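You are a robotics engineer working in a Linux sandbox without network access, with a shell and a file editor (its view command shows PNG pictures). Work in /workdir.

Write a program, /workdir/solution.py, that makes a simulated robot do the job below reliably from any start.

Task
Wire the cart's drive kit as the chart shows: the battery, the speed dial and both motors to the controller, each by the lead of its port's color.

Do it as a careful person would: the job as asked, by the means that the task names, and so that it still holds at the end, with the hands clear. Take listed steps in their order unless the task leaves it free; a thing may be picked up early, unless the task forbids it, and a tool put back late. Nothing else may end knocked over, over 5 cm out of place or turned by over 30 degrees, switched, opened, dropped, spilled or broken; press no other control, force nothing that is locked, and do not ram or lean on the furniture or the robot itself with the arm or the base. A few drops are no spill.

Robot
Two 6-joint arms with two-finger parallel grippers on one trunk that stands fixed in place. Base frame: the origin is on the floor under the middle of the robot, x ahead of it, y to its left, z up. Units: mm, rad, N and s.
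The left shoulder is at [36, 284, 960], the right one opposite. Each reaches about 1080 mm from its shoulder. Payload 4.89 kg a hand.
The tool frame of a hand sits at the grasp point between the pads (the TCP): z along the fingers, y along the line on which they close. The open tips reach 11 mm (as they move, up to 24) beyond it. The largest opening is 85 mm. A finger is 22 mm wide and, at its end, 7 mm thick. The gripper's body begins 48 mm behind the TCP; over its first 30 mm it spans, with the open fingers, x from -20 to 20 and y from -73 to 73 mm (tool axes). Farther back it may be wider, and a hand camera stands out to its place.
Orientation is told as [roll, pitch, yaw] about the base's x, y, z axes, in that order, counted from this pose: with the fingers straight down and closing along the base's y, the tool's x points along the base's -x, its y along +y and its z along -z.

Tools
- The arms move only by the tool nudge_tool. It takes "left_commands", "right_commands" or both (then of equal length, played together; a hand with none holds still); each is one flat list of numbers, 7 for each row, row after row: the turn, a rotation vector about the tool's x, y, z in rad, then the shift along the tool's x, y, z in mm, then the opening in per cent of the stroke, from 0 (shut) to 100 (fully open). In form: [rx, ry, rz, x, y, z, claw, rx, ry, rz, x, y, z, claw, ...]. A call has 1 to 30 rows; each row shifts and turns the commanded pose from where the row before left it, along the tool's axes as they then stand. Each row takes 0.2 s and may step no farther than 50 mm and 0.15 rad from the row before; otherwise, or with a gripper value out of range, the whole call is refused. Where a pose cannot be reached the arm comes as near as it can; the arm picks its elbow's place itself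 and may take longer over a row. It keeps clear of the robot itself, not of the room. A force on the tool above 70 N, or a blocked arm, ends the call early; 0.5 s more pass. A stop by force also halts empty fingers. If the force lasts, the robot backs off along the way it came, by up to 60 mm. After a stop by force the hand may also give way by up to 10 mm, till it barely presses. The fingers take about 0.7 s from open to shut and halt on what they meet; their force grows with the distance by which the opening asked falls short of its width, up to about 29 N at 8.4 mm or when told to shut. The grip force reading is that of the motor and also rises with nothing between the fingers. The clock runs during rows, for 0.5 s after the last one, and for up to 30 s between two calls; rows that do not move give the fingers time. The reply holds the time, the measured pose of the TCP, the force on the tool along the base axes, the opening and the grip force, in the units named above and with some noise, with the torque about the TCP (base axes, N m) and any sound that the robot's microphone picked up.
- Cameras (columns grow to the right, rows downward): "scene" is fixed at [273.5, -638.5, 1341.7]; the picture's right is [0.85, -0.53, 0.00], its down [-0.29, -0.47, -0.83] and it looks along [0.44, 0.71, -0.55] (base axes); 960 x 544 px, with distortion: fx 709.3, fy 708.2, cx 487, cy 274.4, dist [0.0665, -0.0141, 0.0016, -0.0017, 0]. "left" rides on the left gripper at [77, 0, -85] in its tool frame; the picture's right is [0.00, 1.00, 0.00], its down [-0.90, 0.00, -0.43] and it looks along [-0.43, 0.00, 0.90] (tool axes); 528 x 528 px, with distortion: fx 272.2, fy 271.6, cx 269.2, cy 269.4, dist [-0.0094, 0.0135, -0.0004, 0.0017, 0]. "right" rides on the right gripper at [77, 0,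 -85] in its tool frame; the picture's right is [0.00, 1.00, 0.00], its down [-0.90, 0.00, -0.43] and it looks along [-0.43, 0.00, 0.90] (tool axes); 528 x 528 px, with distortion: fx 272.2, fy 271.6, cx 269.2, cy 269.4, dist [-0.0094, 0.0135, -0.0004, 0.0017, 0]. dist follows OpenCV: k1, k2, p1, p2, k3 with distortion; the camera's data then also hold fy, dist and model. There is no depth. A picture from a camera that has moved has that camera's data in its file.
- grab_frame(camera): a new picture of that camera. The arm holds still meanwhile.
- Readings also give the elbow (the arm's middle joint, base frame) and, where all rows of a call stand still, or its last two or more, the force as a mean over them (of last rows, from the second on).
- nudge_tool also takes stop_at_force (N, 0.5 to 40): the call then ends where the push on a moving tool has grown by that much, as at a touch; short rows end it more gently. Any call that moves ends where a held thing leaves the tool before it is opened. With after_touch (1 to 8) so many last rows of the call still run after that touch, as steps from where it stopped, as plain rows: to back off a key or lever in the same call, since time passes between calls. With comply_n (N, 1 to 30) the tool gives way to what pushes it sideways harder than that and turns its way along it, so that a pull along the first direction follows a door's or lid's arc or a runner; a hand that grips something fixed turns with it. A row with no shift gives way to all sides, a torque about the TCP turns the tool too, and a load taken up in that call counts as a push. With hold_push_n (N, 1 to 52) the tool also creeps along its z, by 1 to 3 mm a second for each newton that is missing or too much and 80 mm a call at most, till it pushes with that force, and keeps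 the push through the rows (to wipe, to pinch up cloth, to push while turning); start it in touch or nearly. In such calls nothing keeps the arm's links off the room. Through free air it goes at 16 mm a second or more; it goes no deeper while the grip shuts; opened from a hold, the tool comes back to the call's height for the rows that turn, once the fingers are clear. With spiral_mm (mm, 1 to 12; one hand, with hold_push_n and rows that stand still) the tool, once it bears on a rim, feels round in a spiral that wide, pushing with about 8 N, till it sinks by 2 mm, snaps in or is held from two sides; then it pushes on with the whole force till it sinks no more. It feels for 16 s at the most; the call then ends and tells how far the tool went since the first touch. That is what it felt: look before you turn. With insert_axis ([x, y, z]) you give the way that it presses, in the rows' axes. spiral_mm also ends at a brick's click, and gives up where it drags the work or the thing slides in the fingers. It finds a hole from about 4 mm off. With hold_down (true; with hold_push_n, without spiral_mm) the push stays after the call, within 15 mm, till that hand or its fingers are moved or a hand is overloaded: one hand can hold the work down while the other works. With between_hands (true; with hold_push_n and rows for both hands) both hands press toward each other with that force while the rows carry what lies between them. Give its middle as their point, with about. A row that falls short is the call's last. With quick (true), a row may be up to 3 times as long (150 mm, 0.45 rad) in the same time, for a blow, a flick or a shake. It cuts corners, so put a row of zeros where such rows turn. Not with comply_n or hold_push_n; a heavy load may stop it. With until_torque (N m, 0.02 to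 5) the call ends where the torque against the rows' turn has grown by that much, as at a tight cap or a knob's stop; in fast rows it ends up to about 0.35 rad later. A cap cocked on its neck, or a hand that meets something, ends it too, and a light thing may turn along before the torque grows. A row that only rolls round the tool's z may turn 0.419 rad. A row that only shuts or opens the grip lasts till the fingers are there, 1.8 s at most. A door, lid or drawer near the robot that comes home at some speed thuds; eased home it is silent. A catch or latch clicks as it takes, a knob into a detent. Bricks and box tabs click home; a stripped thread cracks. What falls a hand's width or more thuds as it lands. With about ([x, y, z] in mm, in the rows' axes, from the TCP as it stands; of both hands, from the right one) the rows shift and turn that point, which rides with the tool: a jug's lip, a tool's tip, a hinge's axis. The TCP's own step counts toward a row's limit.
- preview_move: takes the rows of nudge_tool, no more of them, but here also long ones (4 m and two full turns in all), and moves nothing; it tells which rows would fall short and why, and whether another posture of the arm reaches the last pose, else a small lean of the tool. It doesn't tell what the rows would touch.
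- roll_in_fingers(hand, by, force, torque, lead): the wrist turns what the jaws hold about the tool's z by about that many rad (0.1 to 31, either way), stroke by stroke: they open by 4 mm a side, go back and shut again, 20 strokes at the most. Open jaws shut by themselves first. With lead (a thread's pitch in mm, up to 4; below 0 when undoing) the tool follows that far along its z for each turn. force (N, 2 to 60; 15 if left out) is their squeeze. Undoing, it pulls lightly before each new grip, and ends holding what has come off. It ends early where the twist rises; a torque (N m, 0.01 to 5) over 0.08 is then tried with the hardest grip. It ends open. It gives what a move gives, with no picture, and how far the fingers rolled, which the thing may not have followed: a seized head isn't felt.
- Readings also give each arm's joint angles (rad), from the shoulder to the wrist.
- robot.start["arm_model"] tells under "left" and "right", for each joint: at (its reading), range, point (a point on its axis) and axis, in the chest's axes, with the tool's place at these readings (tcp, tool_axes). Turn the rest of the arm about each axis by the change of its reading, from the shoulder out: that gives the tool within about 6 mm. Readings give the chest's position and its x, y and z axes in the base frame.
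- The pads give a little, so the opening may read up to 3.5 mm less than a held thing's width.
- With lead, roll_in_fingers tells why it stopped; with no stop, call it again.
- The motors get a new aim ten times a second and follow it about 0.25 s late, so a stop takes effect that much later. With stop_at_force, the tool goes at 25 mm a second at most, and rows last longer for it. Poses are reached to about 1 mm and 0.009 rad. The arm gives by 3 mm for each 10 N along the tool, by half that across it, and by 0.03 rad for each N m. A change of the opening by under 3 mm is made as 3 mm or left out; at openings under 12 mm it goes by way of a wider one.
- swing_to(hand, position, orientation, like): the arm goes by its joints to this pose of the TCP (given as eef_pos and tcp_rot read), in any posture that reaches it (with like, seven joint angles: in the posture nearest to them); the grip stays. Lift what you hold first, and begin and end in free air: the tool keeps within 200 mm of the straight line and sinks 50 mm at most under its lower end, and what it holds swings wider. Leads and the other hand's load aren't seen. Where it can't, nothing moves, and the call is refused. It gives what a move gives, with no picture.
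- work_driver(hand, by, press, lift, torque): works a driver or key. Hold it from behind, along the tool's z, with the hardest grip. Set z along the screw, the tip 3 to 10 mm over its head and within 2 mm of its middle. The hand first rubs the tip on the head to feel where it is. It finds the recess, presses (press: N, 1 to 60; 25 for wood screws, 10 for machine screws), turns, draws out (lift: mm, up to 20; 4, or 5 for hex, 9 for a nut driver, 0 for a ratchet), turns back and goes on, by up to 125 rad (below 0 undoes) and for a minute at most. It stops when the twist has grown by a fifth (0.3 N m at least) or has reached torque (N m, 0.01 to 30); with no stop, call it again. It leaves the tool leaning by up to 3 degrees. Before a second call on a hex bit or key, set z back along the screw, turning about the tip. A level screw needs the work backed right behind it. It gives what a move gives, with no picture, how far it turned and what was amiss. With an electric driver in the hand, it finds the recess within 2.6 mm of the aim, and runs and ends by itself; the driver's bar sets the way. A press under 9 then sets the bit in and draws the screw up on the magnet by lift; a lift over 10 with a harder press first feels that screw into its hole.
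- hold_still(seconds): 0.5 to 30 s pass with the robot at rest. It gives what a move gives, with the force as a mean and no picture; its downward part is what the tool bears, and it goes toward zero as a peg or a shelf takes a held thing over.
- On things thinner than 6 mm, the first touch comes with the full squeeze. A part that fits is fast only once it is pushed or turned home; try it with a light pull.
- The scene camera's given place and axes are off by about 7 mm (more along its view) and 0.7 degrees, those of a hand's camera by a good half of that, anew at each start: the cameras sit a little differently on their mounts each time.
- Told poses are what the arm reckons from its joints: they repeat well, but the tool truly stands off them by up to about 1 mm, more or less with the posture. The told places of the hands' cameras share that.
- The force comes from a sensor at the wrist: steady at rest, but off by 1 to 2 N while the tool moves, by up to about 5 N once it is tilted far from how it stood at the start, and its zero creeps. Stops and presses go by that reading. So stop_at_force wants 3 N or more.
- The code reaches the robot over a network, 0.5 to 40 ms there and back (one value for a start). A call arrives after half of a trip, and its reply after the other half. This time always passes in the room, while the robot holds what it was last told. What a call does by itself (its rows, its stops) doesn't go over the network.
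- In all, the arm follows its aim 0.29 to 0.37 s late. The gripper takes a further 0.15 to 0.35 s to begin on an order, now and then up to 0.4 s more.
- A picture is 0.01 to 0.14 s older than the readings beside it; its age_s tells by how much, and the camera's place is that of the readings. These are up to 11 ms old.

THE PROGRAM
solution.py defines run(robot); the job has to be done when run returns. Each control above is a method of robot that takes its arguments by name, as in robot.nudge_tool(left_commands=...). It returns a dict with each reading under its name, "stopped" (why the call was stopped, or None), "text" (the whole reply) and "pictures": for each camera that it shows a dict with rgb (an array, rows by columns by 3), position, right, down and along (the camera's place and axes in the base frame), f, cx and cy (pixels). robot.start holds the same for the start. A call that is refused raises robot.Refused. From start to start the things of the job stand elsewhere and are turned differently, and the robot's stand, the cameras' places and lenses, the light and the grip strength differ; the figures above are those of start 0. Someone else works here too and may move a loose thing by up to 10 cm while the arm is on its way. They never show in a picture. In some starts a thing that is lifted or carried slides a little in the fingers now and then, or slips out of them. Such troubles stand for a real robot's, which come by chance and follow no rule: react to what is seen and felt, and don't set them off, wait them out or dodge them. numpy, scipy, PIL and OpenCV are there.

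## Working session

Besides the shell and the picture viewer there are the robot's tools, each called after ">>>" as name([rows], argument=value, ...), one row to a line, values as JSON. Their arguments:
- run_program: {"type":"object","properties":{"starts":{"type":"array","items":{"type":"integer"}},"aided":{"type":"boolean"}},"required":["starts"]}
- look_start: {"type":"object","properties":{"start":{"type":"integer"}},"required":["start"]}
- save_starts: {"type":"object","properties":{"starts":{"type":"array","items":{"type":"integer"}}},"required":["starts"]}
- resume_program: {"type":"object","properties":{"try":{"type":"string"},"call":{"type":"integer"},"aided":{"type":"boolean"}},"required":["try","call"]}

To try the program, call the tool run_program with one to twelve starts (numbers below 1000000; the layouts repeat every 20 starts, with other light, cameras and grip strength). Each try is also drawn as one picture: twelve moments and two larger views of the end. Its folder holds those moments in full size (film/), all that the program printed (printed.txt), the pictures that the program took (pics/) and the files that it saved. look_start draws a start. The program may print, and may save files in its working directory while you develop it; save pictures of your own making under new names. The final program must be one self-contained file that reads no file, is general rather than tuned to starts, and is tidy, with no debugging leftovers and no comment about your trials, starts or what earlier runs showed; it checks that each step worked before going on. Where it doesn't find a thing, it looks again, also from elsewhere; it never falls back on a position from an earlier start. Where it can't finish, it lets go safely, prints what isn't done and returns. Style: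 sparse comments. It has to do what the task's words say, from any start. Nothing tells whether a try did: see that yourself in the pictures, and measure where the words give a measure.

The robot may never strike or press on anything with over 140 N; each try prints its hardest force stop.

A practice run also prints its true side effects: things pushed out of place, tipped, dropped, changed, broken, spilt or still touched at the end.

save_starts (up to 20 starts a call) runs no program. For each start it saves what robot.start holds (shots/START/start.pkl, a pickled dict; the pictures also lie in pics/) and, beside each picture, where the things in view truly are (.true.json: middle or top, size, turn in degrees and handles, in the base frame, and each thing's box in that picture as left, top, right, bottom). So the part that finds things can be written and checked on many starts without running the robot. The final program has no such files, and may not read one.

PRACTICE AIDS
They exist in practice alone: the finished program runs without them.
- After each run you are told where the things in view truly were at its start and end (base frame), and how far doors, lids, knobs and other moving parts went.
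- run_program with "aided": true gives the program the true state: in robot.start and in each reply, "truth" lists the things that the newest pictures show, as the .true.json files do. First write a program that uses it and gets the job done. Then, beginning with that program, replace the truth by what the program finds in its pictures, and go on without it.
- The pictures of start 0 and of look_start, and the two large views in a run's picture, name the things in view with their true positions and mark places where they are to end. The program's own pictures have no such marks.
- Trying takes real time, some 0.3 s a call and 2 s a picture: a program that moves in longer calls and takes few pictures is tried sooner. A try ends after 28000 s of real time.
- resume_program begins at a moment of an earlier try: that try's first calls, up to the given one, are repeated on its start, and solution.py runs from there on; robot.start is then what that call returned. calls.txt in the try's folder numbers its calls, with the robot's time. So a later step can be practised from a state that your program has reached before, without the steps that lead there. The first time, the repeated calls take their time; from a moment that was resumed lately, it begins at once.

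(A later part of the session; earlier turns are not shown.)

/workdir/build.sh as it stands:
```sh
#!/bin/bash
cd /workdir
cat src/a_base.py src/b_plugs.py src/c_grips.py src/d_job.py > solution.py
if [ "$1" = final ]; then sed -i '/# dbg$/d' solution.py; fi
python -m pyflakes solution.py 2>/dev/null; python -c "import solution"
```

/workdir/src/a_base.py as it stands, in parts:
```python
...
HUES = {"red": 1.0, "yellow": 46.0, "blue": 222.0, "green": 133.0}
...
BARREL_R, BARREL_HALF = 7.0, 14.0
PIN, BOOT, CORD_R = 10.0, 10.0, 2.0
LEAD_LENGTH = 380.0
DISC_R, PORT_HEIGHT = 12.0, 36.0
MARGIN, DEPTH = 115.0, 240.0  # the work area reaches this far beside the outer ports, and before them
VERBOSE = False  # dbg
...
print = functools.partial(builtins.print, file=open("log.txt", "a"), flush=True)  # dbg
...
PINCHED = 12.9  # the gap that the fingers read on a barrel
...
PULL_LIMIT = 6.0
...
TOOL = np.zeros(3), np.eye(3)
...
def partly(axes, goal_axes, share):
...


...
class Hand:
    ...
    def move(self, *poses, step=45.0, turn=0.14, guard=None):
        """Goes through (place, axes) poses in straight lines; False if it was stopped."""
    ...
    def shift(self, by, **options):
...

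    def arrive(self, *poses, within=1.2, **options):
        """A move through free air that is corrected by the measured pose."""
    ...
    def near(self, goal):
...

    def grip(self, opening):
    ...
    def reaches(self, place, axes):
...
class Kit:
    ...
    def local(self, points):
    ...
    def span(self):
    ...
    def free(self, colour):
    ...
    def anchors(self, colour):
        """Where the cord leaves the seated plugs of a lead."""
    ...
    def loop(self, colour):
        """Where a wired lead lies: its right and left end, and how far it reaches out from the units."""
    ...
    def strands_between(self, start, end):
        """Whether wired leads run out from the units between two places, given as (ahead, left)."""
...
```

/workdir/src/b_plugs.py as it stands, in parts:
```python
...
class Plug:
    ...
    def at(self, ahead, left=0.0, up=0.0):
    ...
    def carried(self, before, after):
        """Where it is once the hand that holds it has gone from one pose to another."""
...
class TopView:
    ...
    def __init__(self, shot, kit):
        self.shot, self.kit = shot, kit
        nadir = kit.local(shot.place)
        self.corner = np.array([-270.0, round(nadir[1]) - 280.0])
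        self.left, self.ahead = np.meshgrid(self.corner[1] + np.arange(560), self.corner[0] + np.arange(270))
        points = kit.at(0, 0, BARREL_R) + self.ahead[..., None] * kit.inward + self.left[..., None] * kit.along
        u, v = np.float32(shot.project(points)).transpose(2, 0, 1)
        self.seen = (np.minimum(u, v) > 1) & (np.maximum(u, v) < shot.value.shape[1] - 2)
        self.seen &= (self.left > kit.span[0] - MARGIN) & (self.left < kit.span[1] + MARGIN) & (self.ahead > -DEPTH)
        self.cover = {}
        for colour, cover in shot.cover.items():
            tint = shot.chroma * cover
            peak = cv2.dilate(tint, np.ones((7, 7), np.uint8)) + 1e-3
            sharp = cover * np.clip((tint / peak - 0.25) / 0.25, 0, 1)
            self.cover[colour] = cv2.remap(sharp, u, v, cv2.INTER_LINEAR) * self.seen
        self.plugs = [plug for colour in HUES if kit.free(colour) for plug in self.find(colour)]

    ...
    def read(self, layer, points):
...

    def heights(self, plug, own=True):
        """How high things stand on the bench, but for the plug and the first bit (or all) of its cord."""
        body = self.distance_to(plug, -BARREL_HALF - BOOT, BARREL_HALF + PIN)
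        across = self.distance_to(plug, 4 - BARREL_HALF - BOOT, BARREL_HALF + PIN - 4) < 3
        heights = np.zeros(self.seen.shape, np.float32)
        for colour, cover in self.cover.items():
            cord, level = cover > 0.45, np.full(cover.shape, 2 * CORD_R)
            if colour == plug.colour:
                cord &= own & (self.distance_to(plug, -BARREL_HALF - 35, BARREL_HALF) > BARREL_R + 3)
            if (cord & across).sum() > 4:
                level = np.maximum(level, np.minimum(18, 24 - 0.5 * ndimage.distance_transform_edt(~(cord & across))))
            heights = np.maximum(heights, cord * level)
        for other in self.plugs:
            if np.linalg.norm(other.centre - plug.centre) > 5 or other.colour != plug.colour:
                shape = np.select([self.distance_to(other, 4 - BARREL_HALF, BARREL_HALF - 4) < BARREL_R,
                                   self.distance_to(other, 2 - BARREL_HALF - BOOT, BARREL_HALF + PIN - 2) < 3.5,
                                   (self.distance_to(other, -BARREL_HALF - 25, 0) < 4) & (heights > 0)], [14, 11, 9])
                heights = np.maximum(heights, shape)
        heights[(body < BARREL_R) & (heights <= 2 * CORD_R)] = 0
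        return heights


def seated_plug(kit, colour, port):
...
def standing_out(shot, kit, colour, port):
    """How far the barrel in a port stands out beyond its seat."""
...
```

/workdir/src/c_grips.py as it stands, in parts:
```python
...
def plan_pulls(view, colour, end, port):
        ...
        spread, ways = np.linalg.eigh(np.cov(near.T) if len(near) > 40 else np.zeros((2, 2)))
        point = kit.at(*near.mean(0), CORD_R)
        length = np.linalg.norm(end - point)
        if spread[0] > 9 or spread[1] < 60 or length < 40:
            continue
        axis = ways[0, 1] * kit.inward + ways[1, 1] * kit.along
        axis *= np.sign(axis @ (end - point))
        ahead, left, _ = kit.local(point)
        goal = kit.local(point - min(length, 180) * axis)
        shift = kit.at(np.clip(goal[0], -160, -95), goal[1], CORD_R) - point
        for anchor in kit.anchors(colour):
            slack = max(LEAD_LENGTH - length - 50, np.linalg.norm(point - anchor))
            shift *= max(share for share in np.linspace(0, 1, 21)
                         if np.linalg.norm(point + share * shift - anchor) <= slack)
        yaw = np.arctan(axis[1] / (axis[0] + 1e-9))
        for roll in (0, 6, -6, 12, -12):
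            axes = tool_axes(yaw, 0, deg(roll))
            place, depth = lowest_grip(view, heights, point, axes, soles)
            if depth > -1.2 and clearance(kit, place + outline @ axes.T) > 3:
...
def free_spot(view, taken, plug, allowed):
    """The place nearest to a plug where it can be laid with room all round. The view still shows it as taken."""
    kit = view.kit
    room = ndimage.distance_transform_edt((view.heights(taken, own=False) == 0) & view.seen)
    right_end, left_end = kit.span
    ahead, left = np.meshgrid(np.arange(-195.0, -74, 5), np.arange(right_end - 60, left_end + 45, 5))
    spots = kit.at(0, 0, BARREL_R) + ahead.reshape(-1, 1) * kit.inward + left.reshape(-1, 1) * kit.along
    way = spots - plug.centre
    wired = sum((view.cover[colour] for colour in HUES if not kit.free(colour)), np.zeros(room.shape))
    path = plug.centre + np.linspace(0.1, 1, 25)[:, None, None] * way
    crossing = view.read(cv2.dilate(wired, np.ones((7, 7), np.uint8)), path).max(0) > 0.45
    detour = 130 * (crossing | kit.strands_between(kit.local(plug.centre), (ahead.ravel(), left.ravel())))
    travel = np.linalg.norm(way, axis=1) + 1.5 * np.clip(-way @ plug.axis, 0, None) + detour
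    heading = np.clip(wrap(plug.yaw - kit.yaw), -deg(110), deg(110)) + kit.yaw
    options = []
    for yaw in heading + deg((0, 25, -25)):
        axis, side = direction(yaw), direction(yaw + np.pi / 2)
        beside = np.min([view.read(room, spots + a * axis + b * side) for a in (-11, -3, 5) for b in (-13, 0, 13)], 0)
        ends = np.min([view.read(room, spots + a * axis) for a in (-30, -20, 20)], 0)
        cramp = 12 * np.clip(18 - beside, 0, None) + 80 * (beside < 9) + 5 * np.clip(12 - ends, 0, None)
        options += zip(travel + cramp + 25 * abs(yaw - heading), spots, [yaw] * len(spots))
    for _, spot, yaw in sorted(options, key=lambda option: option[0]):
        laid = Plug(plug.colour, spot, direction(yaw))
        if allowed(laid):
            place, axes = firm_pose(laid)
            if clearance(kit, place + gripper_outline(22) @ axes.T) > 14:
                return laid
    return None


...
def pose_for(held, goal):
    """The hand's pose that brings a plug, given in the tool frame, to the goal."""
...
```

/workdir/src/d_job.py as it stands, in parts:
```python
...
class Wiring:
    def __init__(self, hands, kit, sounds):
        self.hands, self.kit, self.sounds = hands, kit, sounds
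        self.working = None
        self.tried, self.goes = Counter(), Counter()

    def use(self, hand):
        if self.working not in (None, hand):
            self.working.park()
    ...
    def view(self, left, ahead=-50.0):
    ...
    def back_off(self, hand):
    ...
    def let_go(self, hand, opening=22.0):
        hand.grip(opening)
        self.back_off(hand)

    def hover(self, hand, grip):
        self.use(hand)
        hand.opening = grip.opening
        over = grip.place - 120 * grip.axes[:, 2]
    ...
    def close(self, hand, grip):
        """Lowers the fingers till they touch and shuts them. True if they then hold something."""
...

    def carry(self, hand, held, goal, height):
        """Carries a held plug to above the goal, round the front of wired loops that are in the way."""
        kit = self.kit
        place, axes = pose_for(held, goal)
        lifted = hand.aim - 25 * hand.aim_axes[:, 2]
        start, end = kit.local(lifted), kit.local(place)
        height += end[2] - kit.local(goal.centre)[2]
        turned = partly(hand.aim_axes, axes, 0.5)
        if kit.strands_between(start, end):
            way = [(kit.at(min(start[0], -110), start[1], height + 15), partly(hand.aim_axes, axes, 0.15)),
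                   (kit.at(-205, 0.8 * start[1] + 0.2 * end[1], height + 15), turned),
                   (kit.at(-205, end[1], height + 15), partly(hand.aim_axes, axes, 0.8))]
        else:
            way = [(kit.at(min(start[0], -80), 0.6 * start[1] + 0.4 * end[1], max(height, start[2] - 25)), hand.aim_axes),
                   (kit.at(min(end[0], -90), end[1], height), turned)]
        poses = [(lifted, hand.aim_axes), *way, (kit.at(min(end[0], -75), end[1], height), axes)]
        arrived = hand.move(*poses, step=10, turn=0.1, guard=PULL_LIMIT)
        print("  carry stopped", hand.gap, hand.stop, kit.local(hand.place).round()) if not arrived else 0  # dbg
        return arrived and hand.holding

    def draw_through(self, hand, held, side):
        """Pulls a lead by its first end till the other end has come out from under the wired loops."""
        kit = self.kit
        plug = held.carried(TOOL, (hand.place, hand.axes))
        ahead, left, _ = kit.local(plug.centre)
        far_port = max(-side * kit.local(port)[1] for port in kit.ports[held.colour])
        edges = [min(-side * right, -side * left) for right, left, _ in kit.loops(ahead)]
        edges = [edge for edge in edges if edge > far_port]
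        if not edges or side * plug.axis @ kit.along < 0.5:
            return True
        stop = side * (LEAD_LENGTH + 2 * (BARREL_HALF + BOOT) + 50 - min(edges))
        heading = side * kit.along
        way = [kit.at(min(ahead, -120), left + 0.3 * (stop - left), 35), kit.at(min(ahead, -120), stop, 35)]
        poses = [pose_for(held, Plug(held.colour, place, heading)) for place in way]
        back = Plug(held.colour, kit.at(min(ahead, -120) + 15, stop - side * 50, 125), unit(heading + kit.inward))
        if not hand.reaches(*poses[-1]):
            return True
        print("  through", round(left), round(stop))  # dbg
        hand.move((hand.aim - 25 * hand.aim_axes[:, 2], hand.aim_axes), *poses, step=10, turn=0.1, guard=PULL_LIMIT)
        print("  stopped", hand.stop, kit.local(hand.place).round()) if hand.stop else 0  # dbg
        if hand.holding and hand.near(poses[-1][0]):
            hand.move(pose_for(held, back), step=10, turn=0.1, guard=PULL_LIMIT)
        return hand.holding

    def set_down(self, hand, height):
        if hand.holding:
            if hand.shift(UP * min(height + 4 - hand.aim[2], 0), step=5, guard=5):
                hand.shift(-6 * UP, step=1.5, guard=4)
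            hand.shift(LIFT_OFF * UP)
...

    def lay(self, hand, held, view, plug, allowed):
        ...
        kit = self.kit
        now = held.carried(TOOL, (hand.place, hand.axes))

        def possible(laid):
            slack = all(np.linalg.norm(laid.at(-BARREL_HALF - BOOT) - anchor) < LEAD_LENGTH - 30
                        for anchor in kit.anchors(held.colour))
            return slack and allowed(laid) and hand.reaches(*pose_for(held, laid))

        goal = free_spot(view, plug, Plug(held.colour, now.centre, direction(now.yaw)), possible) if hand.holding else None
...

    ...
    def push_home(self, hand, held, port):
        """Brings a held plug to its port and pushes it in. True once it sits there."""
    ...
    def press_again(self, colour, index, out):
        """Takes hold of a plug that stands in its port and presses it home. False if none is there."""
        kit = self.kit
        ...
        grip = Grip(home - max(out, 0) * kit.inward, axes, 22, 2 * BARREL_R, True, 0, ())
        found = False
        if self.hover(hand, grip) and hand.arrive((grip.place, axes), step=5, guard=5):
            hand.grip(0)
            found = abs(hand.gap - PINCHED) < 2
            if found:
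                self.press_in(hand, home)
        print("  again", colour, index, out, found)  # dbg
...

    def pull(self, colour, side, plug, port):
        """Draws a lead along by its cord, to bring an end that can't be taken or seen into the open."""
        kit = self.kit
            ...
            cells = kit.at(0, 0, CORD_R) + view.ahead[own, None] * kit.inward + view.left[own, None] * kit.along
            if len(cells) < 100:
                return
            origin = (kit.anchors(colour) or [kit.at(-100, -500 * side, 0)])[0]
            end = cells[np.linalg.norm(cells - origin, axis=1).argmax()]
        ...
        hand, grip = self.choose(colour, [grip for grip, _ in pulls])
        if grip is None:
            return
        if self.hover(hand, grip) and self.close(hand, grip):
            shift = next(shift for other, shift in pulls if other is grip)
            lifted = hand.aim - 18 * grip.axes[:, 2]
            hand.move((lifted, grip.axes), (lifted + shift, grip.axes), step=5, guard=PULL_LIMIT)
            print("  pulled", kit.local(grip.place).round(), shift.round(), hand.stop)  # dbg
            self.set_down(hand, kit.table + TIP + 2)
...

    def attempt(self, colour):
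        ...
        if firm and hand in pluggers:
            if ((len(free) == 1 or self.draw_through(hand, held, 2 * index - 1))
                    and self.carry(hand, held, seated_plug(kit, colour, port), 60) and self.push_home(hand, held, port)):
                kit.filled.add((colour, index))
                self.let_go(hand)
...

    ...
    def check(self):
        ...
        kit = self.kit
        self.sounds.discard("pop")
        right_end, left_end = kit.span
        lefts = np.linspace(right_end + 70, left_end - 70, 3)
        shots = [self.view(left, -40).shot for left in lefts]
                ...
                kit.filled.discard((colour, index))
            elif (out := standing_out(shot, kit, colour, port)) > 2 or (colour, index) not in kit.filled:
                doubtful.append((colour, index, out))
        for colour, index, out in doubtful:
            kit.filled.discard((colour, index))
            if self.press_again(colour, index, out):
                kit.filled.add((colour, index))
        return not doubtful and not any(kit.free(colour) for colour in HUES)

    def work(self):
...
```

```bash
cd /workdir && python - <<'E'
def sub(f, old, new):
    s=open(f).read(); assert s.count(old)==1, (f, old); open(f,'w').write(s.replace(old,new))
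A,B,C,D='src/a_base.py','src/b_plugs.py','src/c_grips.py','src/d_job.py'
sub(A,'MARGIN, DEPTH = 115.0, 240.0  # the work area reaches this far beside the outer ports, and before them',
 'AREA_FRONT, AREA_RIGHT, AREA_LEFT = 238.0, 85.0, 115.0  # how far the work area reaches beyond the ports')
sub(B,'''        self.seen &= (self.left > kit.span[0] - MARGIN) & (self.left < kit.span[1] + MARGIN) & (self.ahead > -DEPTH)
''','''        self.seen &= (self.left > kit.span[0] - AREA_RIGHT) & (self.left < kit.span[1] + AREA_LEFT)
        self.seen &= self.ahead > -AREA_FRONT
''')
s=open(D).read()
i,j=s.index('    def carry('),s.index('    def draw_through')
s=s[:i]+'''    def tow(self, hand, *poses, step=10):
        """Moves a held lead, stopping before it pulls plugs out. True if it got there and is still held."""
        if hand.holding and FAULT.random() < 0.22 and (n := FAULT.integers(1, len(poses) + 1)):  # dbg
            hand.move(*poses[:n], step=step, turn=0.1, guard=PULL_LIMIT); hand.grip(22); hand.grip(0)  # dbg
            print("  FAULT at", self.kit.local(hand.place).round()); return False  # dbg
        arrived = hand.move(*poses, step=step, turn=0.1, guard=PULL_LIMIT)
        print("  tow stopped", hand.gap, hand.stop, self.kit.local(hand.place).round()) if not arrived else 0  # dbg
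        if not arrived and hand.holding:
            self.strained |= self.kit.filled
        return arrived and hand.holding

    def carry(self, hand, held, goal, height):
        """Carries a held plug to above the goal, if it can round the front of wired loops in the way."""
        kit = self.kit
        place, axes = pose_for(held, goal)
        end = kit.local(place)
        height += end[2] - kit.local(goal.centre)[2]
        above = kit.at(min(end[0], -75), end[1], height), axes
        lifted = hand.aim - 25 * hand.aim_axes[:, 2], hand.aim_axes
        start = kit.local(lifted[0])
        if kit.strands_between(start, end):
            way = [(min(start[0], -110), 0.0, 0.15), (-205, 0.2, 0.5), (-205, 1.0, 0.8)]
            way = [(kit.at(ahead, start[1] + gone * (end[1] - start[1]), height + 15), partly(lifted[1], axes, turned))
                   for ahead, gone, turned in way]
            if self.tow(hand, lifted, *way, above):
                return True
            lifted = hand.aim + np.clip(-110 - kit.local(hand.aim)[0], 0, 50) * kit.inward, hand.aim_axes
            start = kit.local(lifted[0])
        way = [(kit.at(min(start[0], -80), 0.6 * start[1] + 0.4 * end[1], max(height, start[2] - 25)), lifted[1]),
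               (kit.at(min(end[0], -90), end[1], height), partly(lifted[1], axes, 0.5))]
        return hand.holding and self.tow(hand, lifted, *way, above)

'''+s[j:]
open(D,'w').write(s)
sub(D,'''        hand.move((hand.aim - 25 * hand.aim_axes[:, 2], hand.aim_axes), *poses, step=10, turn=0.1, guard=PULL_LIMIT)
        print("  stopped", hand.stop, kit.local(hand.place).round()) if hand.stop else 0  # dbg
        if hand.holding and hand.near(poses[-1][0]):
            hand.move(pose_for(held, back), step=10, turn=0.1, guard=PULL_LIMIT)
''','''        if self.tow(hand, (hand.aim - 25 * hand.aim_axes[:, 2], hand.aim_axes), *poses):
            self.tow(hand, pose_for(held, back))
''')
sub(D,'''            hand.move((lifted, grip.axes), (lifted + shift, grip.axes), step=5, guard=PULL_LIMIT)
''','''            self.tow(hand, (lifted, grip.axes), (lifted + shift, grip.axes), step=5)
''')
sub(D,'''        self.tried, self.goes = Counter(), Counter()
''','''        self.tried, self.goes = Counter(), Counter()
        self.strained = set()  # the filled ports whose plugs may have been pulled at
        global FAULT; FAULT = np.random.default_rng(int(abs(kit.middle[1]) * 1e4))  # dbg
''')
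sub(D,'''        now = held.carried(TOOL, (hand.place, hand.axes))

        def possible(laid):''','''        now = held.carried(TOOL, (hand.place, hand.axes))
        ahead, _, height = kit.local(now.centre)
        if ahead > -40 and height < 2 * BARREL_R:
            # So near the units the grip is shallow: it drags the plug better than it lifts it.
            hand.shift((-55 - ahead) * kit.inward, step=3, guard=PULL_LIMIT)

        def possible(laid):''')
sub(D,'''            elif (out := standing_out(shot, kit, colour, port)) > 2 or (colour, index) not in kit.filled:
                doubtful.append((colour, index, out))
        for colour, index, out in doubtful:
            kit.filled.discard((colour, index))
''','''            elif (out := standing_out(shot, kit, colour, port)) > 2 or (colour, index) not in kit.filled:
                doubtful.append((colour, index, out))
            elif last and out > -1 and (colour, index) in self.strained:
                doubtful.append((colour, index, out))
        for colour, index, out in doubtful:
            kit.filled.discard((colour, index))
            self.strained.discard((colour, index))
''')
sub(D,'''        self.sounds.discard("pop")
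''','''        self.sounds.discard("pop")
        last = not any(kit.free(colour) for colour in HUES)
''')
E
./build.sh; rm -f log.txt; sed -n '/def check/,/^def run/p' src/d_job.py
```

```text
    def check(self):
        """Looks at every port and notes which hold their plug. True if all plugs were seen to be home."""
        kit = self.kit
        self.sounds.discard("pop")
        last = not any(kit.free(colour) for colour in HUES)
        right_end, left_end = kit.span
        lefts = np.linspace(right_end + 70, left_end - 70, 3)
        shots = [self.view(left, -40).shot for left in lefts]
        doubtful = []
        for colour, index in product(HUES, (0, 1)):
            port = kit.ports[colour][index]
            shot = shots[np.abs(lefts - kit.local(port)[1]).argmin()]
            if not filled_port(shot, kit, colour, port):
                print("check: empty", colour, index) if (colour, index) in kit.filled else 0  # dbg
                kit.filled.discard((colour, index))
            elif (out := standing_out(shot, kit, colour, port)) > 2 or (colour, index) not in kit.filled:
                doubtful.append((colour, index, out))
            elif last and out > -1 and (colour, index) in self.strained:
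                doubtful.append((colour, index, out))
        for colour, index, out in doubtful:
            kit.filled.discard((colour, index))
            self.strained.discard((colour, index))
            if self.press_again(colour, index, out):
                kit.filled.add((colour, index))
        return not doubtful and not any(kit.free(colour) for colour in HUES)

    def work(self):
        for side in (-1, 1):
            self.make_way(side)
        for limit in (9, 14, 19, 24):
            while colour := next((name for name in HUES if self.kit.free(name) and self.goes[name] < limit), None):
                self.goes[colour] += 1
                self.attempt(colour)
                if "pop" in self.sounds:
                    self.check()
            if self.check():
                break
        self.use(None)


def run(robot):
```

```bash
cd /workdir && python - <<'E'
def sub(f, old, new):
    s=open(f).read(); assert s.count(old)==1, (f, old); open(f,'w').write(s.replace(old,new))
D='src/d_job.py'
sub(D,'"""Takes hold of a plug that stands in its port and presses it home. False if none is there."""','"""Takes hold of a plug that is seen in its port and presses it home. False if the fingers find none."""')
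sub(D,'''        found = False
        if self.hover(hand, grip) and hand.arrive((grip.place, axes), step=5, guard=5):
            hand.grip(0)
            found = abs(hand.gap - PINCHED) < 2
            if found:
''','''        found = True
        if self.hover(hand, grip) and hand.arrive((grip.place, axes), step=5, guard=5):
            hand.grip(0)
            found = hand.gap > BARREL_R
            if found:
''')
E
./build.sh; rm -f log.txt
```

```text
(no output)
```

>>> run_program(starts=[20,22,27,33,36,38])

```text
start 20: the program ran to its end; ended at 640 s after 333 calls; force stops 0; side effects: none; picture: runs/018_start20/film.png
truly, at the start (base frame, mm): red lead middle [687.0, -74.0, 745.0]; red plug middle [744.0, 127.0, 747.0], turned 155.0 degrees; red plug middle [680.0, -284.0, 746.0], turned 1.0 degrees; yellow lead middle [717.0, 83.0, 743.0]; yellow plug middle [727.0, 294.0, 747.0], turned -3.0 degrees; yellow plug middle [706.0, -129.0, 747.0], turned -3.0 degrees; blue lead middle [685.0, -10.0, 743.0]; blue plug middle [671.0, 201.0, 747.0], turned 2.0 degrees; blue plug middle [697.0, -222.0, 747.0], turned -2.0 degrees; green lead middle [596.0, -3.0, 743.0]; green plug middle [590.0, 208.0, 746.0], turned 1.0 degrees; green plug middle [598.0, -215.0, 746.0], turned -179.0 degrees; new bag bracket middle [710.0, 385.0, 765.0], turned -6.0 degrees; star knob middle [625.0, 460.0, 749.0], turned -90.0 degrees; star knob middle [625.0, 520.0, 749.0], turned -90.0 degrees
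truly, at the end (base frame, mm): red lead middle [666.0, 92.0, 757.0]; red plug middle [776.0, 155.0, 776.0], turned 91.0 degrees; red plug middle [776.0, 53.0, 776.0], turned 90.0 degrees; yellow lead middle [668.0, -82.0, 760.0]; yellow plug middle [776.0, 9.0, 776.0], turned -90.0 degrees; yellow plug middle [776.0, -160.0, 776.0], turned -89.0 degrees; blue lead middle [699.0, 114.0, 758.0]; blue plug middle [776.0, 265.0, 776.0], turned 92.0 degrees; blue plug middle [776.0, -35.0, 776.0], turned 88.0 degrees; green lead middle [671.0, -180.0, 759.0]; green plug middle [776.0, -79.0, 776.0], turned -91.0 degrees; green plug middle [776.0, -265.0, 776.0], turned -88.0 degrees; star knob middle [625.0, 460.0, 749.0], turned -90.0 degrees; new bag bracket middle [710.0, 385.0, 765.0], turned -6.0 degrees; cracked bag bracket middle [840.0, 575.0, 765.0], turned -90.0 degrees; bag rest leaflet middle [1009.0, 585.0, 873.0], turned -90.0 degrees
wired 8 grips 14

start 22: the program ran to its end; ended at 1417 s after 793 calls; force stops 0; side effects: dk yellow lead a on the floor; dk yellow lead b on the floor; dk green lead a on the floor; dk green lead b on the floor; picture: runs/018_start22/film.png
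truly, at the start (base frame, mm): red lead middle [726.0, -10.0, 743.0]; red plug middle [731.0, 201.0, 746.0], turned 180.0 degrees; red plug middle [727.0, -222.0, 746.0], turned -1.0 degrees; yellow lead middle [766.0, -183.0, 743.0]; yellow plug middle [769.0, 29.0, 746.0], turned 179.0 degrees; yellow plug middle [772.0, -395.0, 746.0], turned 0.0 degrees; blue lead middle [788.0, -101.0, 743.0]; blue plug middle [783.0, 111.0, 747.0], turned 0.0 degrees; blue plug middle [787.0, -313.0, 747.0], turned 1.0 degrees; green lead middle [655.0, -119.0, 743.0]; green plug middle [671.0, 92.0, 746.0], turned -5.0 degrees; green plug middle [635.0, -330.0, 746.0], turned 175.0 degrees; new bag bracket middle [760.0, 285.0, 765.0], turned -6.0 degrees; star knob middle [675.0, 360.0, 749.0], turned -90.0 degrees; star knob middle [675.0, 420.0, 749.0], turned -90.0 degrees
truly, at the end (base frame, mm): red lead middle [716.0, -6.0, 757.0]; red plug middle [826.0, 55.0, 776.0], turned 90.0 degrees; red plug middle [826.0, -47.0, 776.0], turned 90.0 degrees; yellow plug middle [917.0, -463.0, 6.0], turned -131.0 degrees; yellow plug middle [730.0, -502.0, 6.0], turned -152.0 degrees; blue lead middle [749.0, 15.0, 757.0]; blue plug middle [826.0, 165.0, 776.0], turned 90.0 degrees; blue plug middle [826.0, -135.0, 776.0], turned 88.0 degrees; green plug middle [657.0, -491.0, 6.0], turned -18.0 degrees; star knob middle [675.0, 420.0, 749.0], turned -90.0 degrees; star knob middle [675.0, 360.0, 749.0], turned -90.0 degrees; clamp plate middle [675.0, 525.0, 744.0], turned -90.0 degrees; new bag bracket middle [760.0, 285.0, 765.0], turned -6.0 degrees; cracked bag bracket middle [890.0, 475.0, 765.0], turned -90.0 degrees
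wired 4 grips 9

start 27: the program ran to its end; ended at 1126 s after 668 calls; force stops 0; side effects: dk green lead a on the floor; dk green lead b on the floor; picture: runs/018_start27/film.png
truly, at the start (base frame, mm): red lead middle [696.0, 58.0, 743.0]; red plug middle [699.0, 270.0, 746.0], turned 180.0 degrees; red plug middle [697.0, -153.0, 746.0], turned 0.0 degrees; yellow lead middle [651.0, 39.0, 743.0]; yellow plug middle [665.0, 250.0, 747.0], turned 175.0 degrees; yellow plug middle [638.0, -172.0, 747.0], turned -4.0 degrees; blue lead middle [745.0, -53.0, 743.0]; blue plug middle [744.0, 159.0, 747.0], turned 0.0 degrees; blue plug middle [746.0, -265.0, 747.0], turned 0.0 degrees; green lead middle [583.0, -4.0, 743.0]; green plug middle [577.0, 208.0, 746.0], turned 1.0 degrees; green plug middle [584.0, -216.0, 746.0], turned -179.0 degrees; new bag bracket middle [710.0, 385.0, 765.0], turned -6.0 degrees; star knob middle [625.0, 460.0, 749.0], turned -90.0 degrees
truly, at the end (base frame, mm): red lead middle [677.0, 71.0, 756.0]; red plug middle [776.0, 155.0, 776.0], turned 89.0 degrees; red plug middle [776.0, 53.0, 776.0], turned 91.0 degrees; yellow lead middle [670.0, -84.0, 757.0]; yellow plug middle [776.0, 9.0, 776.0], turned 88.0 degrees; yellow plug middle [776.0, -160.0, 776.0], turned 89.0 degrees; blue lead middle [697.0, 114.0, 761.0]; blue plug middle [776.0, 265.0, 776.0], turned 90.0 degrees; blue plug middle [776.0, -35.0, 776.0], turned 89.0 degrees; green lead middle [765.0, -376.0, 4.0]; green plug middle [656.0, -438.0, 7.0], turned -24.0 degrees; green plug middle [722.0, -470.0, 7.0], turned -67.0 degrees; star knob middle [625.0, 460.0, 749.0], turned -90.0 degrees; new bag bracket middle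 [710.0, 385.0, 765.0], turned -6.0 degrees; cracked bag bracket middle [840.0, 575.0, 765.0], turned -90.0 degrees; bag rest leaflet middle [1009.0, 585.0, 873.0], turned -90.0 degrees
wired 6 grips 17

start 33: the program ran to its end; ended at 1046 s after 573 calls; force stops 0; side effects: dk yellow lead a on the floor; dk yellow lead b on the floor; picture: runs/018_start33/film.png
truly, at the start (base frame, mm): red lead middle [724.0, -61.0, 743.0]; red plug middle [754.0, 149.0, 746.0], turned 173.0 degrees; red plug middle [700.0, -271.0, 746.0], turned -7.0 degrees; yellow lead middle [662.0, -83.0, 743.0]; yellow plug middle [672.0, 129.0, 747.0], turned 176.0 degrees; yellow plug middle [652.0, -294.0, 747.0], turned -3.0 degrees; blue lead middle [712.0, 40.0, 744.0]; blue plug middle [704.0, 250.0, 746.0], turned -179.0 degrees; blue plug middle [772.0, -156.0, 746.0], turned 31.0 degrees; green lead middle [600.0, 15.0, 743.0]; green plug middle [601.0, 227.0, 746.0], turned -1.0 degrees; green plug middle [595.0, -197.0, 746.0], turned 179.0 degrees; new bag bracket middle [710.0, 385.0, 765.0], turned -6.0 degrees; star knob middle [625.0, 460.0, 749.0], turned -90.0 degrees; star knob middle [625.0, 520.0, 749.0], turned -90.0 degrees
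truly, at the end (base frame, mm): red lead middle [675.0, 76.0, 754.0]; red plug middle [776.0, 155.0, 776.0], turned 89.0 degrees; red plug middle [776.0, 53.0, 776.0], turned 93.0 degrees; yellow lead middle [681.0, -321.0, 5.0]; yellow plug middle [719.0, -463.0, 6.0], turned 45.0 degrees; yellow plug middle [764.0, -357.0, 6.0], turned 14.0 degrees; blue lead middle [697.0, 117.0, 764.0]; blue plug middle [776.0, 265.0, 775.0], turned 89.0 degrees; blue plug middle [776.0, -35.0, 776.0], turned 88.0 degrees; green lead middle [671.0, -179.0, 758.0]; green plug middle [776.0, -79.0, 776.0], turned -90.0 degrees; green plug middle [776.0, -265.0, 776.0], turned -89.0 degrees; star knob middle [625.0, 460.0, 749.0], turned -90.0 degrees; new bag bracket middle [710.0, 385.0, 765.0], turned -6.0 degrees; star knob middle [625.0, 520.0, 749.0], turned -90.0 degrees; clamp plate middle [625.0, 625.0, 744.0], turned -90.0 degrees
wired 6 grips 11

start 36: the program ran to its end; ended at 719 s after 393 calls; force stops 0; side effects: none; picture: runs/018_start36/film.png
truly, at the start (base frame, mm): red lead middle [671.0, 84.0, 744.0]; red plug middle [661.0, 292.0, 746.0], turned 8.0 degrees; red plug middle [679.0, -125.0, 747.0], turned -166.0 degrees; yellow lead middle [655.0, -76.0, 743.0]; yellow plug middle [648.0, 135.0, 746.0], turned -174.0 degrees; yellow plug middle [666.0, -288.0, 746.0], turned 4.0 degrees; blue lead middle [759.0, 90.0, 743.0]; blue plug middle [762.0, 302.0, 747.0], turned 0.0 degrees; blue plug middle [758.0, -122.0, 747.0], turned 0.0 degrees; green lead middle [625.0, -7.0, 743.0]; green plug middle [630.0, 204.0, 746.0], turned -2.0 degrees; green plug middle [616.0, -219.0, 746.0], turned 178.0 degrees; new bag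 bracket middle [710.0, 385.0, 765.0], turned -6.0 degrees; star knob middle [625.0, 460.0, 749.0], turned -90.0 degrees; star knob middle [625.0, 520.0, 749.0], turned -90.0 degrees
truly, at the end (base frame, mm): red lead middle [691.0, 54.0, 762.0]; red plug middle [776.0, 155.0, 776.0], turned -89.0 degrees; red plug middle [776.0, 53.0, 776.0], turned 77.0 degrees; yellow lead middle [670.0, -82.0, 757.0]; yellow plug middle [776.0, 9.0, 776.0], turned -90.0 degrees; yellow plug middle [776.0, -160.0, 776.0], turned 90.0 degrees; blue lead middle [700.0, 114.0, 755.0]; blue plug middle [776.0, 265.0, 776.0], turned 90.0 degrees; blue plug middle [776.0, -35.0, 776.0], turned 90.0 degrees; green lead middle [671.0, -184.0, 759.0]; green plug middle [776.0, -79.0, 776.0], turned -91.0 degrees; green plug middle [776.0, -265.0, 776.0], turned -90.0 degrees; star knob middle [625.0, 460.0, 749.0], turned -90.0 degrees; new bag bracket middle [710.0, 385.0, 765.0], turned -6.0 degrees; star knob middle [625.0, 520.0, 749.0], turned -90.0 degrees; clamp plate middle [625.0, 625.0, 744.0], turned -90.0 degrees
wired 8 grips 15

start 38: the program ran to its end; ended at 698 s after 398 calls; force stops 0; side effects: none; picture: runs/018_start38/film.png
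truly, at the start (base frame, mm): red lead middle [752.0, 97.0, 744.0]; red plug middle [755.0, 309.0, 746.0], turned -180.0 degrees; red plug middle [759.0, -114.0, 747.0], turned -2.0 degrees; yellow lead middle [746.0, -76.0, 744.0]; yellow plug middle [716.0, 130.0, 747.0], turned -153.0 degrees; yellow plug middle [749.0, -287.0, 746.0], turned -1.0 degrees; blue lead middle [699.0, 34.0, 743.0]; blue plug middle [678.0, 245.0, 747.0], turned 6.0 degrees; blue plug middle [720.0, -177.0, 747.0], turned 6.0 degrees; green lead middle [603.0, -13.0, 743.0]; green plug middle [603.0, 199.0, 746.0], turned -1.0 degrees; green plug middle [599.0, -225.0, 746.0], turned 179.0 degrees; new bag bracket middle [710.0, 385.0, 765.0], turned -6.0 degrees; star knob middle [625.0, 460.0, 749.0], turned -90.0 degrees; star knob middle [625.0, 520.0, 749.0], turned -90.0 degrees; cracked bag bracket middle [840.0, 575.0, 765.0], turned -90.0 degrees
truly, at the end (base frame, mm): red lead middle [743.0, 69.0, 755.0]; red plug middle [776.0, 155.0, 776.0], turned 90.0 degrees; red plug middle [776.0, 53.0, 776.0], turned -89.0 degrees; yellow lead middle [668.0, -81.0, 759.0]; yellow plug middle [776.0, 9.0, 775.0], turned -89.0 degrees; yellow plug middle [776.0, -160.0, 776.0], turned -89.0 degrees; blue lead middle [699.0, 115.0, 757.0]; blue plug middle [776.0, 265.0, 776.0], turned 91.0 degrees; blue plug middle [776.0, -35.0, 776.0], turned 88.0 degrees; green lead middle [671.0, -179.0, 759.0]; green plug middle [776.0, -79.0, 776.0], turned -92.0 degrees; green plug middle [776.0, -265.0, 776.0], turned -90.0 degrees; star knob middle [625.0, 460.0, 749.0], turned -90.0 degrees; new bag bracket middle [710.0, 385.0, 765.0], turned -6.0 degrees; cracked bag bracket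 middle [840.0, 575.0, 765.0], turned -90.0 degrees; bag rest leaflet middle [1009.0, 585.0, 873.0], turned -90.0 degrees
wired 8 grips 13
```

```bash
cd /workdir && for d in runs/018_*; do echo "== $d"; grep -E "FAULT|NO SNAP|pop|thud|check|tow stopped|again|REFUSED|Not done" $d/log.txt | cut -c1-120 | head -14; done; grep -h through runs/01[67]_*/log.txt | tr '\n' ' '
```

```text
== runs/018_start20
  FAULT at [-161.  185.   51.]
  FAULT at [-90. 272.  80.]
== runs/018_start22
  FAULT at [-108.  298.   51.]
  FAULT at [-110. -364.  146.]
   <heard: thud, thud>view right -200 [('b', -59, -212, -87), ('g', -204, -223, -95)]
   <heard: thud, thud>  FAULT at [-203. -411.   56.]
Not done: the yellow lead is in 0 of its 2 ports.
Not done: the green lead is in 0 of its 2 ports.
== runs/018_start27
  FAULT at [-91.  60.  81.]
  FAULT at [-80.  59.  78.]
  FAULT at [-75. 272.  80.]
  FAULT at [-89. 290.  80.]
  FAULT at [-91. 272.  80.]
  FAULT at [-75. 272.  80.]
   <heard: thud, thud>  FAULT at [-195. -364.  146.]
Not done: the green lead is in 0 of its 2 ports.
== runs/018_start33
  FAULT at [-90. 205.  56.]
   <heard: thud, thud>  FAULT at [-130. -365.  145.]
  FAULT at [ -74. -259.   80.]
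Not done: the yellow lead is in 0 of its 2 ports.
== runs/018_start36
  FAULT at [-125. -271.   50.]
  tow stopped 13.6  the force on the tool changed by as muc [-187.   68.   94.]
  15: [1.  0.3 0.5]  22: [1.1 0.5 0.5]  26: [1.1 0.5 0.5]   [-25.   6.   5.] left NO SNAP
  again red 0 0.0 True
  15: [1.2 0.4 0.2]  22: [1.1 0.3 0.4]  26: [1.1 0.3 0.4]   [-27.   4.   8.] left NO SNAP
  again red 1 0.0 True
  15: [ 0.6 -0.3  0. ]  22: [ 0.7 -0.3  0.1]  26: [ 0.7 -0.3  0.1]   [-26.  -5.   5.] right NO SNAP
  again yellow 0 0.0 True
== runs/018_start38
  tow stopped 0.0  the held thing left the tool; the comma [ -70. -116.   41.]
  FAULT at [-159.  -32.   43.]
  pitch 6.9  15: [-3.5 -0.1 -0.4]  22: [-3.4 -0.1 -0.3]  26: [-3.3 -0.2 -0.3]   [-26.   4.   4.] left NO SNAP
  pitch 6.9  15: [-3.6  0.1 -0.1]  22: [-3.5 -0.   0. ]  26: [-3.4  0.1  0.4]   [-26.   4.   5.] left NO SNAP
  through -124 -418   through -205 -418   through -150 -418   through -136 -418   through -159 -418   through -238 -418   through -278 -418   through -267 -418   through -304 -418   through -270 -418   through -151 -418   through -199 -418   through -202 -418   through -133 -418   through -275 -418   through -199 -418   through -200 -418   through -280 -506   through -213 -418   through -255 -418   through -280 -418   through -211 -418   through -257 -418   through -240 -418   through -241 -418   through -259 -418   through -140 -418   through -198 -418 
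```

```bash
cd /workdir && cp -r src dev/src_018 && python - <<'E'
def sub(f, old, new):
    s=open(f).read(); assert s.count(old)==1, (f, old); open(f,'w').write(s.replace(old,new))
A,B,C,D='src/a_base.py','src/b_plugs.py','src/c_grips.py','src/d_job.py'
s=open(D).read()
i,j=s.index('    def draw_through'),s.index('    def set_down')
open(D,'w').write(s[:i]+s[j:])
sub(D,'''            if ((len(free) == 1 or self.draw_through(hand, held, 2 * index - 1))
                    and self.carry(hand, held, seated_plug(kit, colour, port), 60) and self.push_home(hand, held, port)):
''','''            if self.carry(hand, held, seated_plug(kit, colour, port), 60) and self.push_home(hand, held, port):
''')
sub(D,'''        port = kit.ports[colour][index]
        pluggers =''','''        port = kit.ports[colour][index]
        if plug and len(free) == 1 and view.caught(colour) and self.freed[colour] < 2:
            self.freed[colour] += 1
            print("  caught")  # dbg
            if self.pull(colour, side, plug, port):
                return
        pluggers =''')
sub(D,'self.tried, self.goes = Counter(), Counter()','self.tried, self.goes, self.freed = Counter(), Counter(), Counter()')
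sub(D,'''"""Draws a lead along by its cord, to bring an end that can't be taken or seen into the open."""''','''"""Draws a lead along by its cord to bring its end into the open. False if there is no place to take it."""''')
sub(D,'''            if len(cells) < 100:
                return
''','''            if len(cells) < 100:
                return False
''')
sub(D,'''        if grip is None:
            return
        if self.hover(hand, grip) and self.close(hand, grip):''','''        if grip is None:
            return False
        if self.hover(hand, grip) and self.close(hand, grip):''')
sub(D,'''        else:
            self.back_off(hand)

    def attempt''','''        else:
            self.back_off(hand)
        return True

    def attempt''')
sub(D,'''            slack = all(np.linalg.norm(laid.at(-BARREL_HALF - BOOT) - anchor) < LEAD_LENGTH - 30
                        for anchor in kit.anchors(held.colour))
            return slack and allowed(laid) and hand.reaches(*pose_for(held, laid))
''','''            anchors = kit.anchors(held.colour)
            slack = all(np.linalg.norm(laid.at(-BARREL_HALF - BOOT) - anchor) < LEAD_LENGTH - 30 for anchor in anchors)
            # Backing up a loose lead could push its other end off the bench.
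            backed = not anchors and now.axis @ kit.along > 0.5 and (now.centre - laid.centre) @ kit.along > 20
            return slack and not backed and allowed(laid) and hand.reaches(*pose_for(held, laid))
''')
sub(C,'np.arange(right_end - 60, left_end + 45, 5)','np.arange(right_end - 40, left_end + 45, 5)')
sub(C,'''        goal = kit.local(point - min(length, 180) * axis)
        shift = kit.at(np.clip(goal[0], -160, -95), goal[1], CORD_R) - point
''','''        goal = kit.local(point - min(length, 220) * axis)
        shift = kit.at(np.clip(goal[0], -160, -95), np.clip(goal[1], *kit.span), CORD_R) - point
''')
sub(B,'''    def heights(self, plug, own=True):''','''    def caught(self, colour):
        """Whether a lead's cord meets a wired lead that it won't have to cross once it is wired itself."""
        right, left, _ = self.kit.loop(colour)
        near = cv2.dilate(self.cover[colour], np.ones((9, 9), np.uint8)) > 0.45
        return any(np.sum(near & (self.cover[other] > 0.45)) > 12 for other in HUES
                   if not self.kit.free(other) and (self.kit.loop(other)[0] > left or self.kit.loop(other)[1] < right))

    def heights(self, plug, own=True):''')
sub(D,'FAULT.random() < 0.22','FAULT.random() < 0.0')
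E
./build.sh; rm -f log.txt
```

```text
(no output)
```

>>> run_program(starts=[40,41,42,47])

```text
start 40: the program ran to its end; ended at 631 s after 358 calls; force stops 0; side effects: none; picture: runs/019_start40/film.png
truly, at the start (base frame, mm): red lead middle [687.0, -74.0, 745.0]; red plug middle [744.0, 127.0, 747.0], turned 155.0 degrees; red plug middle [680.0, -284.0, 746.0], turned 1.0 degrees; yellow lead middle [717.0, 83.0, 743.0]; yellow plug middle [727.0, 294.0, 747.0], turned -3.0 degrees; yellow plug middle [706.0, -129.0, 747.0], turned -3.0 degrees; blue lead middle [685.0, -10.0, 743.0]; blue plug middle [671.0, 201.0, 747.0], turned 2.0 degrees; blue plug middle [697.0, -222.0, 747.0], turned -2.0 degrees; green lead middle [596.0, -3.0, 743.0]; green plug middle [590.0, 208.0, 746.0], turned 1.0 degrees; green plug middle [598.0, -215.0, 746.0], turned -179.0 degrees; new bag bracket middle [710.0, 385.0, 765.0], turned -6.0 degrees; star knob middle [625.0, 460.0, 749.0], turned -90.0 degrees
truly, at the end (base frame, mm): red lead middle [666.0, 92.0, 757.0]; red plug middle [776.0, 155.0, 776.0], turned 90.0 degrees; red plug middle [776.0, 53.0, 776.0], turned 91.0 degrees; yellow lead middle [675.0, -99.0, 759.0]; yellow plug middle [776.0, 9.0, 776.0], turned -89.0 degrees; yellow plug middle [776.0, -160.0, 776.0], turned -89.0 degrees; blue lead middle [699.0, 114.0, 756.0]; blue plug middle [776.0, 265.0, 776.0], turned 90.0 degrees; blue plug middle [776.0, -35.0, 776.0], turned 89.0 degrees; green lead middle [674.0, -188.0, 758.0]; green plug middle [776.0, -79.0, 776.0], turned -90.0 degrees; green plug middle [775.0, -265.0, 776.0], turned -88.0 degrees; new bag bracket middle [710.0, 385.0, 765.0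], turned -6.0 degrees; cracked bag bracket middle [840.0, 575.0, 765.0], turned -90.0 degrees; bag rest leaflet middle [1009.0, 585.0, 873.0], turned -90.0 degrees
wired 8 grips 15

start 41: the program ran to its end; ended at 616 s after 333 calls; force stops 0; side effects: none; picture: runs/019_start41/film.png
truly, at the start (base frame, mm): red lead middle [677.0, -38.0, 743.0]; red plug middle [678.0, 174.0, 746.0], turned -179.0 degrees; red plug middle [682.0, -249.0, 746.0], turned 1.0 degrees; yellow lead middle [634.0, 79.0, 743.0]; yellow plug middle [622.0, 290.0, 747.0], turned -177.0 degrees; yellow plug middle [647.0, -132.0, 747.0], turned 3.0 degrees; blue lead middle [728.0, 90.0, 743.0]; blue plug middle [713.0, 301.0, 747.0], turned 4.0 degrees; blue plug middle [744.0, -122.0, 747.0], turned 4.0 degrees; green lead middle [601.0, -1.0, 743.0]; green plug middle [582.0, 209.0, 746.0], turned 5.0 degrees; green plug middle [616.0, -213.0, 746.0], turned -175.0 degrees; new bag bracket middle [710.0, 385.0, 765.0], turned -6.0 degrees; star knob middle [625.0, 460.0, 749.0], turned -90.0 degrees; star knob middle [625.0, 520.0, 749.0], turned -90.0 degrees; cracked bag bracket middle [840.0, 575.0, 765.0], turned -90.0 degrees
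truly, at the end (base frame, mm): red lead middle [666.0, 94.0, 757.0]; red plug middle [776.0, 155.0, 776.0], turned 90.0 degrees; red plug middle [776.0, 53.0, 776.0], turned 91.0 degrees; yellow lead middle [671.0, -89.0, 758.0]; yellow plug middle [776.0, 9.0, 776.0], turned -89.0 degrees; yellow plug middle [776.0, -160.0, 776.0], turned -94.0 degrees; blue lead middle [700.0, 114.0, 756.0]; blue plug middle [776.0, 265.0, 776.0], turned 91.0 degrees; blue plug middle [776.0, -35.0, 776.0], turned 89.0 degrees; green lead middle [671.0, -180.0, 759.0]; green plug middle [776.0, -79.0, 776.0], turned -94.0 degrees; green plug middle [776.0, -265.0, 776.0], turned -89.0 degrees; star knob middle [625.0, 460.0, 749.0], turned -90.0 degrees; new bag bracket middle [710.0, 385.0, 765.0], turned -6.0 degrees; star knob middle [625.0, 520.0, 749.0], turned -90.0 degrees; clamp plate middle [625.0, 625.0, 744.0], turned -90.0 degrees
wired 8 grips 13

start 42: the program ran to its end; ended at 638 s after 352 calls; force stops 0; side effects: none; picture: runs/019_start42/film.png
truly, at the start (base frame, mm): red lead middle [726.0, -10.0, 743.0]; red plug middle [731.0, 201.0, 746.0], turned 180.0 degrees; red plug middle [727.0, -222.0, 746.0], turned -1.0 degrees; yellow lead middle [766.0, -183.0, 743.0]; yellow plug middle [769.0, 29.0, 746.0], turned 179.0 degrees; yellow plug middle [772.0, -395.0, 746.0], turned 0.0 degrees; blue lead middle [788.0, -101.0, 743.0]; blue plug middle [783.0, 111.0, 747.0], turned 0.0 degrees; blue plug middle [787.0, -313.0, 747.0], turned 1.0 degrees; green lead middle [655.0, -119.0, 743.0]; green plug middle [671.0, 92.0, 746.0], turned -5.0 degrees; green plug middle [635.0, -330.0, 746.0], turned 175.0 degrees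; new bag bracket middle [760.0, 285.0, 765.0], turned -6.0 degrees; star knob middle [675.0, 360.0, 749.0], turned -90.0 degrees
truly, at the end (base frame, mm): red lead middle [715.0, -5.0, 757.0]; red plug middle [826.0, 55.0, 776.0], turned 89.0 degrees; red plug middle [826.0, -47.0, 776.0], turned 90.0 degrees; yellow lead middle [720.0, -189.0, 757.0]; yellow plug middle [826.0, -91.0, 776.0], turned -89.0 degrees; yellow plug middle [826.0, -260.0, 776.0], turned 91.0 degrees; blue lead middle [750.0, 15.0, 760.0]; blue plug middle [826.0, 165.0, 776.0], turned 90.0 degrees; blue plug middle [826.0, -135.0, 776.0], turned 90.0 degrees; green lead middle [720.0, -277.0, 760.0]; green plug middle [826.0, -179.0, 776.0], turned -91.0 degrees; green plug middle [826.0, -365.0, 776.0], turned -90.0 degrees; star knob middle [675.0, 360.0, 749.0], turned -90.0 degrees; new bag bracket middle [760.0, 285.0, 765.0], turned -6.0 degrees; cracked bag bracket middle [890.0, 475.0, 765.0], turned -90.0 degrees
wired 8 grips 14

start 47: the program ran to its end; ended at 928 s after 572 calls; force stops 0; side effects: dk green lead a on the floor; dk green lead b on the floor; picture: runs/019_start47/film.png
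truly, at the start (base frame, mm): red lead middle [696.0, 58.0, 743.0]; red plug middle [699.0, 270.0, 746.0], turned 180.0 degrees; red plug middle [697.0, -153.0, 746.0], turned 0.0 degrees; yellow lead middle [651.0, 39.0, 743.0]; yellow plug middle [665.0, 250.0, 747.0], turned 175.0 degrees; yellow plug middle [638.0, -172.0, 747.0], turned -4.0 degrees; blue lead middle [745.0, -53.0, 743.0]; blue plug middle [744.0, 159.0, 747.0], turned 0.0 degrees; blue plug middle [746.0, -265.0, 747.0], turned 0.0 degrees; green lead middle [583.0, -4.0, 743.0]; green plug middle [577.0, 208.0, 746.0], turned 1.0 degrees; green plug middle [584.0, -216.0, 746.0], turned -179.0 degrees; new bag bracket middle [710.0, 385.0, 765.0], turned -6.0 degrees; star knob middle [625.0, 460.0, 749.0], turned -90.0 degrees
truly, at the end (base frame, mm): red lead middle [669.0, 90.0, 754.0]; red plug middle [776.0, 155.0, 776.0], turned 89.0 degrees; red plug middle [776.0, 53.0, 776.0], turned 91.0 degrees; yellow lead middle [703.0, -26.0, 764.0]; yellow plug middle [776.0, 9.0, 776.0], turned -90.0 degrees; yellow plug middle [775.0, -160.0, 776.0], turned 83.0 degrees; blue lead middle [703.0, 101.0, 765.0]; blue plug middle [776.0, 264.0, 776.0], turned 92.0 degrees; blue plug middle [775.0, -35.0, 775.0], turned -86.0 degrees; green lead middle [502.0, -307.0, 3.0]; green plug middle [529.0, -515.0, 6.0], turned 11.0 degrees; green plug middle [465.0, -102.0, 6.0], turned -160.0 degrees; new bag bracket middle [710.0, 385.0, 765.0], turned -6.0 degrees; cracked bag bracket middle [840.0, 575.0, 765.0], turned -90.0 degrees; bag rest leaflet middle [1009.0, 585.0, 873.0], turned -90.0 degrees
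wired 6 grips 10
```

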